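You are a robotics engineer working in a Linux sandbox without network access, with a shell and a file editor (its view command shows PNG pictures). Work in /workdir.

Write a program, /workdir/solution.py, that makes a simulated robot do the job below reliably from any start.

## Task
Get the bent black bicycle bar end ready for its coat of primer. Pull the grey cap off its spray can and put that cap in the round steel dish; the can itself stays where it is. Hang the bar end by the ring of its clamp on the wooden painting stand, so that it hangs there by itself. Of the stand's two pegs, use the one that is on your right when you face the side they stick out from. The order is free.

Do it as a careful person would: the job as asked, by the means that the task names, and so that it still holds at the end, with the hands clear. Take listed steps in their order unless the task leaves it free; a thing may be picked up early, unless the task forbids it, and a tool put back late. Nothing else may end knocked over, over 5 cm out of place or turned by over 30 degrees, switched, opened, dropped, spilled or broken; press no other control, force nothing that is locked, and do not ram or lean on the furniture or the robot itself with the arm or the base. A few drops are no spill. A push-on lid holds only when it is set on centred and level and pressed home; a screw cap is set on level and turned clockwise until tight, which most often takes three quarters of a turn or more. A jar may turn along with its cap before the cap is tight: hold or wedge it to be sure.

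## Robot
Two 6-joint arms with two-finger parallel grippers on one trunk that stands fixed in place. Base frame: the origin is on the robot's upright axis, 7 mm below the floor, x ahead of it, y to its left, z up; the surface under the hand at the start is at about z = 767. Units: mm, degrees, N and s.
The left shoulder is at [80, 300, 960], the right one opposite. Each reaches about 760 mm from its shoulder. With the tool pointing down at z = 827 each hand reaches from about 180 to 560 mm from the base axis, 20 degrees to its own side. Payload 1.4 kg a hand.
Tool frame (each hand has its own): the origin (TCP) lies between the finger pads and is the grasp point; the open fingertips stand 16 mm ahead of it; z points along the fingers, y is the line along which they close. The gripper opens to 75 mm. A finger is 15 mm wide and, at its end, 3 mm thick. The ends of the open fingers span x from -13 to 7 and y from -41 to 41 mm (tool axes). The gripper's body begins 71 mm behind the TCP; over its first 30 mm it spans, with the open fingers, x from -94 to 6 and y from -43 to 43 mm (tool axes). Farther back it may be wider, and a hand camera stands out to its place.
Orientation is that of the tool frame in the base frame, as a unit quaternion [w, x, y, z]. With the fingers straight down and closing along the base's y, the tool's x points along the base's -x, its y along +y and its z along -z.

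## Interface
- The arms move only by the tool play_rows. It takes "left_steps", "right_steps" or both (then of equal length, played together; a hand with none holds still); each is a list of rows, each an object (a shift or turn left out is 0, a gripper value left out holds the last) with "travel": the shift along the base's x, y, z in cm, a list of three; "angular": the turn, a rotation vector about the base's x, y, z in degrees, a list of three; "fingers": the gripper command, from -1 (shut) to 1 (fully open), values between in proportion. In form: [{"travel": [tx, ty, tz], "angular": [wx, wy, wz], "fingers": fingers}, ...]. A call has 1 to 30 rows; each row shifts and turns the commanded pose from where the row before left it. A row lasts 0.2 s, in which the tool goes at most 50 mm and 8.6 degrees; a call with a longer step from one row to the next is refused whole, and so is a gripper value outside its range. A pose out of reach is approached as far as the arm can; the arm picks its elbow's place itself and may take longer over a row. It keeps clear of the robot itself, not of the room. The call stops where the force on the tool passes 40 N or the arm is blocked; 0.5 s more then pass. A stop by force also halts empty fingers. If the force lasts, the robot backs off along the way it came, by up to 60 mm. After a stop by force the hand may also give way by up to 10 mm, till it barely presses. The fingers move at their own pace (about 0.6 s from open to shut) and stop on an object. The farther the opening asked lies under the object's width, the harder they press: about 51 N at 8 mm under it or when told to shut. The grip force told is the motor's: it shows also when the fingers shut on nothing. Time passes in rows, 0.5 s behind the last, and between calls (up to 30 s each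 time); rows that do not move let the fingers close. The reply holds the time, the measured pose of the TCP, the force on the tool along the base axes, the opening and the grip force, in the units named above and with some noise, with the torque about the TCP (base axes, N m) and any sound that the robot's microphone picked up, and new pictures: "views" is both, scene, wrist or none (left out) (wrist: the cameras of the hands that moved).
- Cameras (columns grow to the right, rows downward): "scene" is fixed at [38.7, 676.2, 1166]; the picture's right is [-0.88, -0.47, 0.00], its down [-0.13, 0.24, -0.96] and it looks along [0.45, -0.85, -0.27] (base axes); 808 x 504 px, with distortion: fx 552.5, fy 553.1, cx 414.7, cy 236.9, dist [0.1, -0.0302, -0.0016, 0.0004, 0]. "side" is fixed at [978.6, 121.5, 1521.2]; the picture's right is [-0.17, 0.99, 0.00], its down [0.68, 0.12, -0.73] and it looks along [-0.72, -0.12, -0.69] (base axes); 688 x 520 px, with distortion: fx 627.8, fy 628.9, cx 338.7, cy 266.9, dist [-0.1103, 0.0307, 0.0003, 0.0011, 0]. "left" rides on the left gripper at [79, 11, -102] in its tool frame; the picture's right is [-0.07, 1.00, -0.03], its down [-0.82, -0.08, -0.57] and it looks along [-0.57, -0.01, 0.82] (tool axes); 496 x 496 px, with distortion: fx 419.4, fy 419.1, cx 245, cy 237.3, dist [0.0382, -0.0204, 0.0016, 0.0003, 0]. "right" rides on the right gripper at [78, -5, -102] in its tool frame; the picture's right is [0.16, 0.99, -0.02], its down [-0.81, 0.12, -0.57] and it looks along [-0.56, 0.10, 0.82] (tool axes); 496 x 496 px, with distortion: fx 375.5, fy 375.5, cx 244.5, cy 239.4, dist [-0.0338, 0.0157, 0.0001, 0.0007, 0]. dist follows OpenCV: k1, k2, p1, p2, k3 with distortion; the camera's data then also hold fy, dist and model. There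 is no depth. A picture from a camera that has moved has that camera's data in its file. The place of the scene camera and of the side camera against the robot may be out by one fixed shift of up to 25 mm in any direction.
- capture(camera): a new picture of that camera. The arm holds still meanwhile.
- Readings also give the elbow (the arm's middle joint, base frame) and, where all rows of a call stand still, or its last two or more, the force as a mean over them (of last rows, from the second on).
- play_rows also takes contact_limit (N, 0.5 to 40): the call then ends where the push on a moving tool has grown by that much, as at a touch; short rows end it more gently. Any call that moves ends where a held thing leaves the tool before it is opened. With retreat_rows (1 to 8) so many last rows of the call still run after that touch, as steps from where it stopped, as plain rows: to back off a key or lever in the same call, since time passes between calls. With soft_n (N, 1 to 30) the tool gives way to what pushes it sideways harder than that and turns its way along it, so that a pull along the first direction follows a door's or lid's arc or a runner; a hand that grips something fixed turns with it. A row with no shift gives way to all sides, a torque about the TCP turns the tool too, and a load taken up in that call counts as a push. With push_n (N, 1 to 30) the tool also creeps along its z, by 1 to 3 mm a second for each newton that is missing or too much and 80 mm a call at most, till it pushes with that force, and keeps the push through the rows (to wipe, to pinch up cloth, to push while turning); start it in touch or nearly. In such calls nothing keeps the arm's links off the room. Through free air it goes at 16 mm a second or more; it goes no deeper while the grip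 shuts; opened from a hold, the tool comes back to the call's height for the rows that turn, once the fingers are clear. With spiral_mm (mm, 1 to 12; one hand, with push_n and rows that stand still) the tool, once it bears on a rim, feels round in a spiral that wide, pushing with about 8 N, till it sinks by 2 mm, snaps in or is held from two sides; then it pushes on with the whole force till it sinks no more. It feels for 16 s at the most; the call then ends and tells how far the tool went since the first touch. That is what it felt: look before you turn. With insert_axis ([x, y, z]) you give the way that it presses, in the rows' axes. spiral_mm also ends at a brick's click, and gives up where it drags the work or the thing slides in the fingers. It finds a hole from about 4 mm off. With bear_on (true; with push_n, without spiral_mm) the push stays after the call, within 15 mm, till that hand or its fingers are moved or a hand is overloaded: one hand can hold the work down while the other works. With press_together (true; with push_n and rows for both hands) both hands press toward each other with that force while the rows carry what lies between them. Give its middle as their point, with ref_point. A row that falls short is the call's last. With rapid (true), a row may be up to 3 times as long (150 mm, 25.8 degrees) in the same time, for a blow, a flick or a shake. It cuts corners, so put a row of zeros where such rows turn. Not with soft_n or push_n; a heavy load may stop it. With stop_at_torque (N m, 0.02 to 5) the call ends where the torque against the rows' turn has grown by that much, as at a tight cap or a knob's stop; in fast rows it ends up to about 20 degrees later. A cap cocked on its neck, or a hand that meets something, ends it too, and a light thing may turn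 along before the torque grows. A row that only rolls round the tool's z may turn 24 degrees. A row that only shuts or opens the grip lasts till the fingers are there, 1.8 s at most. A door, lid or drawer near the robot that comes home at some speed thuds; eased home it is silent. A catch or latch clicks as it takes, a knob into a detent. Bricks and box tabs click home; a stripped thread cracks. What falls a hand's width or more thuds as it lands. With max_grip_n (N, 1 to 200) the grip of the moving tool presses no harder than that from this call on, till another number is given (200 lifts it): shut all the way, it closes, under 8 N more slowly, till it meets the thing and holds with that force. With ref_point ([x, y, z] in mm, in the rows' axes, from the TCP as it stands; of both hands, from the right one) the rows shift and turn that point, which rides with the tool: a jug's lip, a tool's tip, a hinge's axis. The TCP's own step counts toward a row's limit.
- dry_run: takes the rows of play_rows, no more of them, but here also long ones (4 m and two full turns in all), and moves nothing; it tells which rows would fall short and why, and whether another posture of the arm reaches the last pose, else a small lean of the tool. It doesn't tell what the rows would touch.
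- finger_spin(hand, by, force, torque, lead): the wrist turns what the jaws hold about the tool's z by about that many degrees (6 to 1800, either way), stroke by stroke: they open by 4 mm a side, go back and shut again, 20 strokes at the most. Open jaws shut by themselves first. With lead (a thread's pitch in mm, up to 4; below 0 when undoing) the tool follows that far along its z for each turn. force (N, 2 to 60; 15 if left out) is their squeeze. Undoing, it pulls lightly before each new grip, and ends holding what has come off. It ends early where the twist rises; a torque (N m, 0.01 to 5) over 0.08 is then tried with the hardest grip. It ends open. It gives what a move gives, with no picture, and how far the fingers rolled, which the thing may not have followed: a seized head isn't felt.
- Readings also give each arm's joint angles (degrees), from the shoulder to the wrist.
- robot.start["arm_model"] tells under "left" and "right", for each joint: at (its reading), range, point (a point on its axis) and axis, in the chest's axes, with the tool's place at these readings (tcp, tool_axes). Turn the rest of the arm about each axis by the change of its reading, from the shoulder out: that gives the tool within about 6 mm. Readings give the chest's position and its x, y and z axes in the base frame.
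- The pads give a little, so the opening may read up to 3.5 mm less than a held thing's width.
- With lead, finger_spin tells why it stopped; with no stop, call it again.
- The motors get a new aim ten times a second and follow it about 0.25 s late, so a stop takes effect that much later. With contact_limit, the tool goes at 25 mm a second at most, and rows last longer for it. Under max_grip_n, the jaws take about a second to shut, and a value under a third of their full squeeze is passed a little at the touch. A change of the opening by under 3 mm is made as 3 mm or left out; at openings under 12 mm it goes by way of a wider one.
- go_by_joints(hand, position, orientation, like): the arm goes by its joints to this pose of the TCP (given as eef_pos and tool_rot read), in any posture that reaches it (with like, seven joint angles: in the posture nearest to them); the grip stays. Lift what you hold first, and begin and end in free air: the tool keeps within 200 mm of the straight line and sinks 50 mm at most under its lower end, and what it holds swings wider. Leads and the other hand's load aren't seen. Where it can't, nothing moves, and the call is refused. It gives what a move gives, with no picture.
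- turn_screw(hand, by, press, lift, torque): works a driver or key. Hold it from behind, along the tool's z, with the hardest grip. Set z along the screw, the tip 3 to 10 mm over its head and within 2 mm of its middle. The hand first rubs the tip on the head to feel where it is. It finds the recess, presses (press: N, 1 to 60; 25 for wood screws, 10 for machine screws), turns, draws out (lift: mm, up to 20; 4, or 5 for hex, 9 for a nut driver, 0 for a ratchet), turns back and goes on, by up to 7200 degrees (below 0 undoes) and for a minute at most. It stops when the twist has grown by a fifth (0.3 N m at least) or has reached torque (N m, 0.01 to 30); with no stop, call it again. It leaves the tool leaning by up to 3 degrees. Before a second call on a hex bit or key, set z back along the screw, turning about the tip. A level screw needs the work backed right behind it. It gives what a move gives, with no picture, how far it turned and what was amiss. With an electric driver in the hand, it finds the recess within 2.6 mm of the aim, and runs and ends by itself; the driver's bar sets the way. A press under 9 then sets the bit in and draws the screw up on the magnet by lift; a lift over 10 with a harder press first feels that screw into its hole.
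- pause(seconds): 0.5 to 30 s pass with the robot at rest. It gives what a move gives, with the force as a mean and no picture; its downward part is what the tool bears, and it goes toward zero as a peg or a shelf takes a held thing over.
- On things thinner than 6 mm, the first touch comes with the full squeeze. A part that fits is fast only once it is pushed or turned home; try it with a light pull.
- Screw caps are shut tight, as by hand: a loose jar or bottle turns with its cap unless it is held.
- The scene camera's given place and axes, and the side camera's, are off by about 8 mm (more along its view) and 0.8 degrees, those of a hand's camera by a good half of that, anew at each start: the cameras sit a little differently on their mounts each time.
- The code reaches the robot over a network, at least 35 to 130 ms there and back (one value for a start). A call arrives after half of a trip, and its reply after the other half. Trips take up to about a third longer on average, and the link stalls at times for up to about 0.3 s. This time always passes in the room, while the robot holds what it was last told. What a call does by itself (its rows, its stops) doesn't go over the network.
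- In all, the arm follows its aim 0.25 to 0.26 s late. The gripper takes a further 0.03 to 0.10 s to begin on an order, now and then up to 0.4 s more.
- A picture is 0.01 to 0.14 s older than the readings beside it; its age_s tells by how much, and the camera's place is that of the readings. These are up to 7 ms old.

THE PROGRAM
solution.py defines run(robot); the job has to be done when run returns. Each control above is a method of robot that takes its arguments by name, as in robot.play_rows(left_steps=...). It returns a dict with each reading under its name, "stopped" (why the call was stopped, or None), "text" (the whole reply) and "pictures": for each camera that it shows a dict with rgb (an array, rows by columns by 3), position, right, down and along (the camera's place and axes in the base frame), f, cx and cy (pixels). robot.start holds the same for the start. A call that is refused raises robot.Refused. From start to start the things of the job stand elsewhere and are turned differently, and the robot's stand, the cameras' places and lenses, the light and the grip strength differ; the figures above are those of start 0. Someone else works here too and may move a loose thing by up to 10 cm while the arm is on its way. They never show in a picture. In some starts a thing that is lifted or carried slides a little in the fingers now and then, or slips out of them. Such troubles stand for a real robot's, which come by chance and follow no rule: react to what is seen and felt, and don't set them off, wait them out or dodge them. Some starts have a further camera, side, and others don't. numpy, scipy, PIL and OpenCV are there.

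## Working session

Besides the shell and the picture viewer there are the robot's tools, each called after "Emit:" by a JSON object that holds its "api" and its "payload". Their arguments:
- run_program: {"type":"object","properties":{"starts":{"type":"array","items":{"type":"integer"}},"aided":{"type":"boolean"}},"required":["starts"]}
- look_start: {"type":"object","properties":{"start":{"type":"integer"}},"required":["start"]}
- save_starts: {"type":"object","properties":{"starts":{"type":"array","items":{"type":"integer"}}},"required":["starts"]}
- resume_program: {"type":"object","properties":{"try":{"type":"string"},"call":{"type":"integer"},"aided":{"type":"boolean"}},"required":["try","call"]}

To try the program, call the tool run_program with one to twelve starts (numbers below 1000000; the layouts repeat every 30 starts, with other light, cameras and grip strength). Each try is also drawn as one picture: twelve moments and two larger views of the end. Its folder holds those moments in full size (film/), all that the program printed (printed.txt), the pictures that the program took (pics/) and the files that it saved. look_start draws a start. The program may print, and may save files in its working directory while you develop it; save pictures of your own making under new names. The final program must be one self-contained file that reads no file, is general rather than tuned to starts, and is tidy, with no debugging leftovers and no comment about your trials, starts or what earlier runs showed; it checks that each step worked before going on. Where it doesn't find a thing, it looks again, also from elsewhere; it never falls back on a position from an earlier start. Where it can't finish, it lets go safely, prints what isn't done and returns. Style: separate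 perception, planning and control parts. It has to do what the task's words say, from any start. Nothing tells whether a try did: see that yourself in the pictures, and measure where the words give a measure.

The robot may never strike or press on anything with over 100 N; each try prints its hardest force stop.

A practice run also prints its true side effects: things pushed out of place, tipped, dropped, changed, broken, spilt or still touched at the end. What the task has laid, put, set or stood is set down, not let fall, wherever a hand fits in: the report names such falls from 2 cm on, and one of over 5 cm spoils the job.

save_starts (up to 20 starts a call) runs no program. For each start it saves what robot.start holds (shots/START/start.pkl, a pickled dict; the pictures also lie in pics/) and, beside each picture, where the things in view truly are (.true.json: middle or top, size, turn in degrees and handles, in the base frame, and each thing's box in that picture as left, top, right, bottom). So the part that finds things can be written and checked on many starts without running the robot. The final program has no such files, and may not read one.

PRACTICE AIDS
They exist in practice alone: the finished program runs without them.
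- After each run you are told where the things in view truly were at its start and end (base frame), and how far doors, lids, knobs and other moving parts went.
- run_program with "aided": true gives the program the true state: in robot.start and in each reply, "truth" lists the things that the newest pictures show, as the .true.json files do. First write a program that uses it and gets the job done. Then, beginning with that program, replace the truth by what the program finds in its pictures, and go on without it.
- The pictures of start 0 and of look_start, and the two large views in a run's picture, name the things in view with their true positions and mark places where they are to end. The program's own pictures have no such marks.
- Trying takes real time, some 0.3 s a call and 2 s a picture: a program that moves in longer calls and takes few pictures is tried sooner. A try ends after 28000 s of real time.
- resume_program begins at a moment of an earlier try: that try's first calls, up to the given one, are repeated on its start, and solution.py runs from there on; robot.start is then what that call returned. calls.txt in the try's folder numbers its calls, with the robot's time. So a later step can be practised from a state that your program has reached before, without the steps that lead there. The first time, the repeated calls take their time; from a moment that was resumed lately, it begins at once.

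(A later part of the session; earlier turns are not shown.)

Emit:
{"api": "run_program", "payload": {"starts": [0], "aided": true}}

```text
start 0: the program ran to its end; ended at 54 s after 26 calls; force stops 0; side effects: none; picture: runs/008_start0/film.png
truly, at the start (base frame, mm): grey primer spray can middle [437.0, 99.0, 854.0], turned -104.0 degrees; grey primer can cap middle [437.0, 99.0, 946.0], turned -104.0 degrees; steel parts dish middle [421.0, -174.0, 787.0], turned 9.0 degrees; right bar end middle [453.0, 267.0, 781.0], turned -173.0 degrees; right dowel top [634.0, -23.0, 1027.0], turned -157.0 degrees; gloss blue spray can middle [529.0, 408.0, 854.0], turned -37.0 degrees; bar of polishing compound middle [448.0, -438.0, 779.0], turned -87.0 degrees; pinch bolt middle [546.0, 249.0, 787.0], turned -173.0 degrees; gloss blue can cap middle [529.0, 408.0, 946.0], turned -37.0 degrees; polishing mop middle [548.0, -245.0, 790.0], turned -62.0 degrees; hex key middle [358.0, -503.0, 769.0], turned -62.0 degrees; gloss red spray can middle [518.0, 528.0, 854.0], turned -95.0 degrees; gloss red can cap middle [518.0, 528.0, 946.0], turned -95.0 degrees; sanding block middle [421.0, -600.0, 782.0], turned -130.0 degrees; blue rag middle [726.0, 295.0, 768.0], its own corners [[639.0, 355.0, 768.0], [666.0, 208.0, 768.0], [813.0, 235.0, 768.0], [786.0, 381.0, 768.0]], 100% lying open; painting stand middle [699.0, 4.0, 912.0], turned -157.0 degrees
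truly, at the end (base frame, mm): grey primer spray can middle [437.0, 99.0, 854.0], turned -104.0 degrees; grey primer can cap middle [437.0, 99.0, 946.0], turned -104.0 degrees; steel parts dish middle [421.0, -174.0, 787.0], turned 9.0 degrees; right bar end middle [453.0, 267.0, 781.0], turned -173.0 degrees; right dowel top [634.0, -23.0, 1027.0], turned -157.0 degrees; hex key middle [358.0, -503.0, 769.0], turned -62.0 degrees; bar of polishing compound middle [448.0, -438.0, 779.0], turned -87.0 degrees; gloss blue can cap middle [529.0, 408.0, 946.0], turned -37.0 degrees; sanding block middle [421.0, -600.0, 782.0], turned -130.0 degrees; pinch bolt middle [546.0, 249.0, 787.0], turned -173.0 degrees; polishing mop middle [548.0, -245.0, 790.0], turned -62.0 degrees; gloss blue spray can middle [529.0, 408.0, 854.0], turned -37.0 degrees; gloss red can cap middle [518.0, 528.0, 946.0], turned -95.0 degrees
EXC Setback('the hands cannot both get at the grey can')
```

```bash
cd /workdir && ls && ls src dev runs && wc -l src/*.py && cat runs/008_start0/log.txt | head -50 && ls runs/008_start0
```

```text
dev
pics
runs
shots
solution.py
src
start0
dev:
bot3.py
build.sh
collect.py
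fitdims.py
fitfingers.py
hooks.py
kin0.py
mk.py
models0.py
poses.pkl
rec.py
run1.py
run2.py
run3.py
run4.py
s1.jpg
s2.jpg
sheet.py
t1.py
t2.py
t3.py
t4.py
t5.py
t6.py
t7.py
tplan.py
tr.py
tsurvey.py

runs:
003_start0
004_start11
004_start17
004_start28
004_start4
005_start4
006_start0
007_start0
007_start4
008_start0

src:
a_geometry.py
b_solids.py
c_things.py
d_view.py
e_scene.py
f_planning.py
g_control.py
h_job.py
kinematics.py
   99 src/a_geometry.py
  131 src/b_solids.py
  137 src/c_things.py
  204 src/d_view.py
  264 src/e_scene.py
  338 src/f_planning.py
  131 src/g_control.py
  375 src/h_job.py
   65 src/kinematics.py
 1744 total
 find l v01 blue 0.83/1.00 bar  0.74/0.89
 find l v02 grey 0.77/0.96 dish 0.57/1.00 stan 0.48/0.73 bar  0.64/0.47
 find l v03 grey 0.78/0.83 dish 0.78/0.59 stan 0.60/0.48 bar  0.76/0.67
 find l v04 blue 0.85/0.59 bar  0.75/1.00
 find r v05 stan 0.79/0.42
 find r v06 grey 0.73/1.00 stan 0.78/1.00
 find r v07 grey 0.79/0.81 stan 0.42/0.49
 find r v08 stan 0.71/0.50
 find l v09 red  0.81/1.00 blue 0.84/0.68
CAL table 766.1 [array([ 1.3,  2.8,  0.2, -2.8,  0.9, -0.1]), array([ 0.5, -1.1, -1. ,  0.3,  0.5,  1.5])] [('blue can', array([529. , 407.1])), ('bar end', array([522.7, 244.8])), ('grey can', array([434.8,  98.5])), ('dish', array([622.9, -26. ])), ('stand', array([696.7,   3.5])), ('red can', array([519. , 527.5]))]
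#26 see l grey can True 0.79/1.00 [435.1  94.5 769.2] d [-0.8 -3.3  3. ] tilt 0.5 v10
#26 SETBACK the hands cannot both get at the grey can
Traceback (most recent call last):
  File "solution.py", line 1741, in run
    step.attempt()
    ~~~~~~~~~~~~^^
  File "solution.py", line 1509, in attempt
    arm = arm or self.uncap()
                 ~~~~~~~~~~^^
  File "solution.py", line 1526, in uncap
    raise Setback("the hands cannot both get at the grey can")
<run_path>.Setback: the hands cannot both get at the grey can

calls.pkl
calls.txt
film
film.png
log.txt
pics
printed.txt
solution.py
v01_find.jpg
v02_find.jpg
v03_find.jpg
v04_find.jpg
v05_find.jpg
v06_find.jpg
v07_find.jpg
v08_find.jpg
v09_find.jpg
v10_greycan.jpg
```

```bash
cd /workdir && cat src/a_geometry.py src/kinematics.py src/b_solids.py src/c_things.py
```

```text
import itertools
from dataclasses import dataclass, replace
from functools import cache, cached_property

import cv2
import numpy as np
from scipy.spatial.distance import cdist
from scipy.spatial.transform import Rotation

# ======================================================================================
# Geometry. Lengths are in mm, angles in degrees, poses are 4 x 4 matrices.
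# ======================================================================================

X, Y, Z = np.eye(3)
HANDS = ("left", "right")


def unit(v):
    v = np.asarray(v, float)
    return v / np.maximum(np.linalg.norm(v, axis=-1, keepdims=True), 1e-9)


def length(v):
    return np.linalg.norm(v, axis=-1)


def heading(v):
    return np.degrees(np.arctan2(v[1], v[0]))


def bearing(angle):
    return np.array([np.cos(np.radians(angle)), np.sin(np.radians(angle)), 0.0])


def wrap(angle):
    return (angle + 180.0) % 360.0 - 180.0


def rotation(vector):
    return cv2.Rodrigues(np.radians(np.asarray(vector, float)))[0]


def rotation_vector(matrix):
    return Rotation.from_matrix(matrix[:3, :3]).as_rotvec(degrees=True)


def make_pose(position=(0, 0, 0), axes=np.eye(3)):
    pose = np.eye(4)
    pose[:3, :3], pose[:3, 3] = axes, position
    return pose


def upright(position, yaw=0.0):
    return make_pose(position, rotation(Z * yaw))


def inverse(pose):
    return make_pose(-pose[:3, :3].T @ pose[:3, 3], pose[:3, :3].T)


def apply(pose, points):
    return np.asarray(points, float) @ pose[:3, :3].T + pose[:3, 3]


def origin(pose):
    return pose[:3, 3].copy()


def shifted(pose, shift):
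    return make_pose(pose[:3, 3] + shift, pose[:3, :3])


def turn_about(point, vector):
    """The motion that turns everything about a point by a rotation vector."""
    axes = rotation(vector)
    return make_pose(point - axes @ point, axes)


def nudged(pose, pivot, values):
    """The pose turned about a point of its own frame by values[3:] and shifted by values[:3]."""
    return shifted(turn_about(apply(pose, pivot), values[3:]) @ pose, values[:3])


def difference(start, end):
    """The shift and the rotation vector that lead from one pose to another."""
    return end[:3, 3] - start[:3, 3], rotation_vector(end[:3, :3] @ start[:3, :3].T)


def interpolate(start, end, step, turn_step):
    """Evenly spaced poses after start, up to and including end."""
    shift, turn = difference(start, end)
    count = max(1, int(np.ceil(max(length(shift) / step, length(turn) / turn_step))))
    return [make_pose(start[:3, 3] + shift * k, rotation(turn * k) @ start[:3, :3])
            for k in np.arange(1, count + 1) / count]


def tool_axes(azimuth, tilt, roll=0.0):
    """Tool axes with the fingers tilted from straight down towards an azimuth."""
    return rotation(Z * azimuth) @ rotation(Y * (180.0 - tilt)) @ rotation(Z * roll)
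from a_geometry import *


class Kinematics:
    """Closed-form kinematics of one arm, read from the robot's own arm model."""

    JOINTS = [0, 1, 3, 4, 5, 6]
    SQUARE = np.array([0.0, 0.0, 90.0, 0.0, 90.0, 0.0])  # upper arm up, forearm and tool ahead

    def __init__(self, model, chest):
        self.at = np.array(model["at"])[self.JOINTS]
        self.limits = np.array(model["range"])[self.JOINTS]
        self.points = np.array(model["point"])[self.JOINTS] + chest
        self.axes = unit(np.array(model["axis"])[self.JOINTS])
        self.tool = make_pose(np.array(model["tcp"]) + chest, np.array(model["tool_axes"]).T)
        points, axes, tool = self.forward(self.SQUARE)
        self.signs = np.sign((axes * [Z, Y, Y, Y, Z, X]).sum(axis=1))
        self.base = points[0] * [1, 1, 0]
        self.shoulder = points[1] - self.base
        self.upper, self.fore = points[2] - points[1], points[3] - points[2]
        self.wrist_link = points[4, 0] - points[3, 0]
        self.wrist = apply(inverse(tool), points[3] + X * self.wrist_link)
        self.square_axes = tool[:3, :3]

    def forward(self, angles):
        """A point on each joint's axis, the axes and the tool's pose."""
        motion, points, axes = np.eye(4), [], []
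        for point, axis, change in zip(self.points, self.axes, angles - self.at):
            points.append(apply(motion, point))
            axes.append(motion[:3, :3] @ axis)
            motion = motion @ turn_about(point, axis * change)
        return np.array(points), np.array(axes), motion @ self.tool

    def solve(self, pose):
        """The joint angles for a tool pose with the elbow up, or None beyond the arm's length."""
        wrist = apply(pose, self.wrist) - self.base
        swing = heading(wrist)
        to_plane = rotation(-Z * swing)
        axes = to_plane @ pose[:3, :3]
        pitch = heading([axes[0, 2], -axes[2, 2]])
        yaw = np.degrees(np.arcsin(np.clip(axes[1, 2], -1, 1)))
        pitched = rotation(Y * pitch)
        rolled = (pitched @ rotation(Z * yaw)).T @ axes @ self.square_axes.T
        reach = to_plane @ wrist - pitched[:, 0] * self.wrist_link - self.shoulder
        upper, fore, span = length(self.upper), length(self.fore), length(reach)
        if not abs(upper - fore) < span < upper + fore:
            return None
        bend = np.arccos((span ** 2 - upper ** 2 - fore ** 2) / (2 * upper * fore))
        lean = heading(reach[[2, 0]]) - heading([upper + fore * np.cos(bend), fore * np.sin(bend)])
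        elbow = np.degrees(bend) - heading(self.fore[[2, 0]])
        changes = [swing, lean, elbow, wrap(pitch - lean - elbow), yaw, heading(rolled[1:, 1])]
        return self.SQUARE + self.signs * changes

    def reserve(self, angles):
        """Degrees left to the nearest joint limit or to a straight elbow; below 0 out of reach."""
        if angles is None:
            return -90.0
        bend = angles[2] - self.SQUARE[2] + heading(self.fore[[2, 0]])
        return min((angles - self.limits[:, 0]).min(), (self.limits[:, 1] - angles).min(),
                   (bend - 18.0) / 2)

    def torques(self, angles, force):
        """The joint torques (N m) with which the TCP exerts a force (N)."""
        points, axes, tool = self.forward(angles)
        return np.cross(axes, origin(tool) - points) @ force / 1000
from a_geometry import *


def slab_span(start, ray, half):
    """The stretch of the rays start + t * ray over which a coordinate stays within +-half."""
    ray = np.where(np.abs(ray) < 1e-9, 1e-9, ray)
    first, second = (-half - start) / ray, (half - start) / ray
    return np.minimum(first, second), np.maximum(first, second)


def spaced(extent, spacing):
    """Evenly spaced stations on a stretch that is centred on zero."""
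    count = max(1, int(round(extent / spacing)))
    return ((np.arange(count) + 0.5) / count - 0.5) * extent


def moved_balls(pose, balls):
    return np.column_stack([apply(pose, balls[:, :3]), balls[:, 3]])


def gap_between(balls, others):
    return (cdist(balls[:, :3], others[:, :3]) - balls[:, 3:] - others[:, 3]).min()


def balls_hide(balls, eye, points):
    """Which of the points lie behind one of the balls, seen from the eye."""
    along = unit(points - eye) @ (balls[:, :3] - eye).T
    pierced = length(balls[:, :3] - eye) ** 2 - along ** 2 < balls[:, 3] ** 2
    return (pierced & (along > 0) & (along < length(points - eye)[:, None])).any(axis=1)


class Box:
    """A box between two corners. Its methods work in its own frame, which is at pose."""

    def __init__(self, low, high):
        self.pose = make_pose(np.add(low, high) / 2)
        self.half = np.subtract(high, low) / 2

    def distance(self, points):
        beyond = np.abs(points) - self.half
        return length(np.maximum(beyond, 0)) + np.minimum(beyond.max(axis=-1), 0)

    def hides(self, eye, points, grow):
        enter, leave = slab_span(eye, points - eye, self.half + grow)
        return np.maximum(enter.max(axis=1), 0) < np.minimum(leave.min(axis=1), 1)

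    def edges(self, eye, spacing):
        points, tangents = [np.empty((0, 3))], [np.empty((0, 3))]
        for axis, signs in itertools.product(range(3), itertools.product((-1, 1), repeat=2)):
            corner = np.insert(np.array(signs, float), axis, 0.0)
            if (eye * corner > self.half).any():
                direction = np.eye(3)[axis]
                stations = spaced(2 * self.half[axis], spacing)
                points.append(corner * self.half + np.outer(stations, direction))
                tangents.append(np.tile(direction, (len(stations), 1)))
        return np.vstack(points), np.vstack(tangents)


class Rod:
    """A cylinder between two points; rims tells where along it (0 to 1) a circle shows."""

    def __init__(self, start, end, radius, rims=(0, 1)):
        axis = unit(np.subtract(end, start))
        across = unit(np.cross(axis, Y if abs(axis[1]) < 0.9 else X))
        axes = np.column_stack([across, np.cross(axis, across), axis])
        self.pose = make_pose(np.add(start, end) / 2, axes)
        self.half, self.radius, self.rims = length(np.subtract(end, start)) / 2, radius, rims

    def distance(self, points):
        radial, axial = length(points[..., :2]) - self.radius, np.abs(points[..., 2]) - self.half
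        return (np.hypot(np.maximum(radial, 0), np.maximum(axial, 0))
                + np.minimum(np.maximum(radial, axial), 0))

    def hides(self, eye, points, grow):
        rays = points - eye
        enter, leave = slab_span(eye[2], rays[:, 2], self.half + grow)
        square = np.maximum((rays[:, :2] ** 2).sum(axis=1), 1e-9)
        nearest = -(rays[:, :2] @ eye[:2]) / square
        chord = np.sqrt(np.maximum(
            nearest ** 2 - (eye[:2] @ eye[:2] - (self.radius + grow) ** 2) / square, 0))
        return (np.maximum(np.maximum(enter, nearest - chord), 0)
                < np.minimum(np.minimum(leave, nearest + chord), 1))

    def edges(self, eye, spacing):
        towards = unit(eye * [1, 1, 0])
        ratio = min(self.radius / max(length(eye[:2]), 1e-6), 1.0)
        stations = np.outer(spaced(2 * self.half, spacing), Z)
        aside = np.array([-towards[1], towards[0], 0]) * np.sqrt(1 - ratio ** 2)
        points = [self.radius * (towards * ratio + side * aside) + stations for side in (-1, 1)]
        tangents = [np.tile(Z, (2 * len(stations), 1))]
        angles = spaced(2 * np.pi, min(spacing / self.radius, 0.5))
        circle = np.column_stack([np.cos(angles), np.sin(angles), 0 * angles])
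        for rim in self.rims:
            points.append(circle * self.radius + Z * (2 * rim - 1) * self.half)
            tangents.append(circle[:, [1, 0, 2]] * [-1, 1, 0])
        return np.vstack(points), np.vstack(tangents)


class Shape:
    """A rigid thing made of solids, in its own frame; its edges are sampled at a spacing."""

    def __init__(self, *solids, spacing=4.0):
        self.solids, self.spacing = solids, spacing
        self.middle = np.mean([origin(solid.pose) for solid in solids], axis=0)
        self.inverses = [inverse(solid.pose) for solid in solids]

    @cached_property
    def balls(self):
        """Balls (x, y, z, radius) that roughly fill a shape made of rods."""
        return np.array([[*apply(rod.pose, Z * station), rod.radius * 1.15]
                         for rod in self.solids for station in spaced(2 * rod.half, 1.5 * rod.radius)])

    def distance(self, points):
        return np.min([solid.distance(apply(back, points))
                       for solid, back in zip(self.solids, self.inverses)], axis=0)

    def hides(self, eye, points, grow=-0.3):
        """Which of the points the shape, grown by so much, hides from the eye."""
        return np.any([solid.hides(apply(back, eye), apply(back, points), grow)
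                       for solid, back in zip(self.solids, self.inverses)], axis=0)

    def edges(self, eye, spacing):
        """Points on the edges and outlines that show from the eye, with their tangents."""
        points, tangents = [], []
        for solid, back in zip(self.solids, self.inverses):
            own_points, own_tangents = solid.edges(apply(back, eye), spacing)
            points.append(apply(solid.pose, own_points))
            tangents.append(own_tangents @ solid.pose[:3, :3].T)
        points, tangents = np.vstack(points), np.vstack(tangents)
        showing = ~self.hides(eye, points)
        return points[showing], tangents[showing]
from b_solids import *
from kinematics import *

# ======================================================================================
# What the things of the job, and the robot itself, look like.
# ======================================================================================

# A spray can, from the middle of its foot. The label's borders show as circles.
CAP_RADIUS, CAP_HALF, CAP_SEAT = 32.5, 22.5, 178.5
CAN_WALL = Rod(Z * 3, Z * 152, 33.0, rims=(0.18, 0.775))
CAN = Shape(CAN_WALL, Rod(Z * (CAP_SEAT - CAP_HALF), Z * (CAP_SEAT + CAP_HALF), CAP_RADIUS))
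BARE_CAN = Shape(CAN_WALL, Rod(Z * 152, Z * 180, 17.0, rims=()))
CAP = Shape(Rod(-Z * CAP_HALF, Z * CAP_HALF, CAP_RADIUS), spacing=3.0)

# The dish, from the middle of its foot; its rim is what shows best.
DISH_FLOOR = 2.0


def dish_shape(radius):
    return Shape(Rod(Z * 41, Z * 42, radius, rims=(1,)), spacing=6.0)


# The painting stand, from the middle of its foot. Its pegs stick out towards -y,
# so whoever faces them has +x on the right. A peg's frame is at its tip, y towards the board.
RIGHT_PEG, LEFT_PEG = (make_pose([x, -39.5, 256.2], rotation(-X * 4)) for x in (70, -70))
STAND_FOOT = 15.4
STAND = Shape(Box([-140, -75, 0], [140, 75, STAND_FOOT]), Box([-129, 45.7, STAND_FOOT], [129, 62.8, 290]),
              *(Rod(origin(peg), apply(peg, Y * 84), 6.4, rims=(0,)) for peg in (RIGHT_PEG, LEFT_PEG)),
              spacing=6.0)

# The bar end, from the middle of its ring: x along the tube, y along the ring's axis.
# The tube's far part, its tail, is bent towards -y.
TUBE_RADIUS, RING_RADIUS, RING_HALF = 10.6, 16.0, 12.0
BAR_CORNER, BAR_BEND = X * 111.6, 55.4
BAR_LINE = ([X * 12] + [[88, -45, 0] + 45 * bearing(90 - angle) for angle in np.linspace(0, BAR_BEND, 4)]
            + [BAR_CORNER + 77 * bearing(-BAR_BEND)])
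BAR = Shape(Rod(-Y * RING_HALF, Y * RING_HALF, RING_RADIUS), Rod([-21.3, 0, -9], [-21.3, 0, 9], 7.5),
            *(Rod(start, end, TUBE_RADIUS, rims=()) for start, end in zip(BAR_LINE, BAR_LINE[1:-1])),
            Rod(BAR_LINE[-2], BAR_LINE[-1], TUBE_RADIUS, rims=(1,)), spacing=3.0)

TRUNK = Shape(Box([-110, -430, 700], [165, 430, 860]), Rod([-45, 0, 860], [-45, 0, 1800], 30),
              Rod([60, 300, 860], [60, 300, 990], 50), Rod([60, -300, 860], [60, -300, 990], 50))

# A finger's outline as the hand's camera sees it: tool frame, but y from the finger's inner face.
FULLY_OPEN = 75.0
FINGER_OUTLINE = np.array([[13, 18.6, -55], [9.5, 5.9, -16], [6.5, 2.1, 16],
                           [-4, 0, 15.5], [-16, 0, 1.8], [-43, 0, -40]])
FINGER_ROOT = np.array([[-62, 0, -52], [-62, 0, -70], [14, 22, -70]])

# The hand's bulk as balls (x, y, z, radius).
FINGER_BALLS = np.vstack([np.linspace(first, last, count) for first, last, count in (
    ((5, 1.5, 14.5, 1.5), (6, 3, -16, 3.5), 5), ((5, 4.5, -26, 4.5), (3, 10, -60, 10), 4),
    ((-3, 1.5, 14.5, 1.5), (-37, 8, -44, 8), 7), ((-50, 10, -56, 10), (-82, 10, -64, 10), 3),
    ((-8, 4, -20, 4), (-25, 10, -60, 10), 3))])
HAND_BALLS = np.vstack([[(x, y, -86, 16) for x in (-78, -44, -10) for y in (-46, -16, 16, 46)],
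                        np.linspace((-44, 0, -116, 35), (-44, 0, -170, 36), 3),
                        np.linspace((5, 0, -124, 10), (68, 0, -124, 10), 4), [(97, 0, -124, 23)]])


def both_fingers(points, width):
    """Points, or balls, of one finger as they lie on both at an opening."""
    first, second = np.array(points, float), np.array(points, float)
    first[:, 1] += width / 2
    second[:, 1] = -first[:, 1]
    return first, second


class OpenFingers:
    """The outline of the open fingers, to be fitted like a shape."""
    spacing, middle = 2.5, np.zeros(3)

    @staticmethod
    def edges(eye, spacing):
        points, tangents = [], []
        for corners in both_fingers(FINGER_OUTLINE, FULLY_OPEN):
            for start, end in zip(corners, corners[1:]):
                stations = spaced(length(end - start), spacing)
                points.append((start + end) / 2 + np.outer(stations, unit(end - start)))
                tangents.append(np.tile(unit(end - start), (len(stations), 1)))
        return np.vstack(points), np.vstack(tangents)


@dataclass(eq=False)
class Thing:
    """A shape at a pose: in the base frame or, while it is held, in the tool frame."""
    shape: Shape
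    pose: np.ndarray

    @property
    def middle(self):
        return apply(self.pose, self.shape.middle)

    def gap(self, balls):
        return (self.shape.distance(apply(inverse(self.pose), balls[:, :3])) - balls[:, 3]).min()

    def hides(self, eye, points, grow=-0.3):
        back = inverse(self.pose)
        return self.shape.hides(apply(back, eye), apply(back, points), grow)


class Limb(Kinematics):
    """An arm's kinematics together with its calibration, its present state and its bulk."""

    def __init__(self, model, chest):
        super().__init__(model, chest)
        self.bias = np.eye(4)   # the true tool frame within the one that the motors report
        self.mount = np.eye(4)  # the camera within the true tool frame
        self.table_colour = None  # as the hand's camera sees it
        self.angles, self.width, self.load = self.at, FULLY_OPEN, None

    def angles_for(self, pose):
        return self.solve(pose @ inverse(self.bias))

    def pose_at(self, angles):
        return self.forward(angles)[2] @ self.bias

    @property
    def pose(self):
        return self.pose_at(self.angles)

    def bulk(self, *poses):
        """All the balls of the arm at these poses, or else where it is."""
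        postures = [self.angles_for(pose) for pose in poses] or [self.angles]
        return np.vstack([part for angles in postures for part in self.balls(angles, self.width, self.load)])

    def balls(self, angles, width, load=None):
        """The bulk of the fingers with their load, of hand and forearm, and of the upper arm."""
        points, axes, tool = self.forward(angles)
        wrist = apply(tool, self.wrist)
        crook = points[2] + 55 * unit(np.cross(points[3] - points[2], axes[2] * self.signs[2]))
        motor = wrist + 58 * axes[4] * self.signs[4]
        forearm = np.linspace([*crook, 42], [*points[3], 45], 7)
        tips = np.vstack([*both_fingers(FINGER_BALLS, width)]
                         + ([moved_balls(load.pose, load.shape.balls)] if load else []))
        return (moved_balls(tool @ self.bias, tips),
                np.vstack([moved_balls(tool @ self.bias, HAND_BALLS), [*motor, 42], forearm]),
                np.linspace([*points[1], 42], [*points[2], 42], 6))
```

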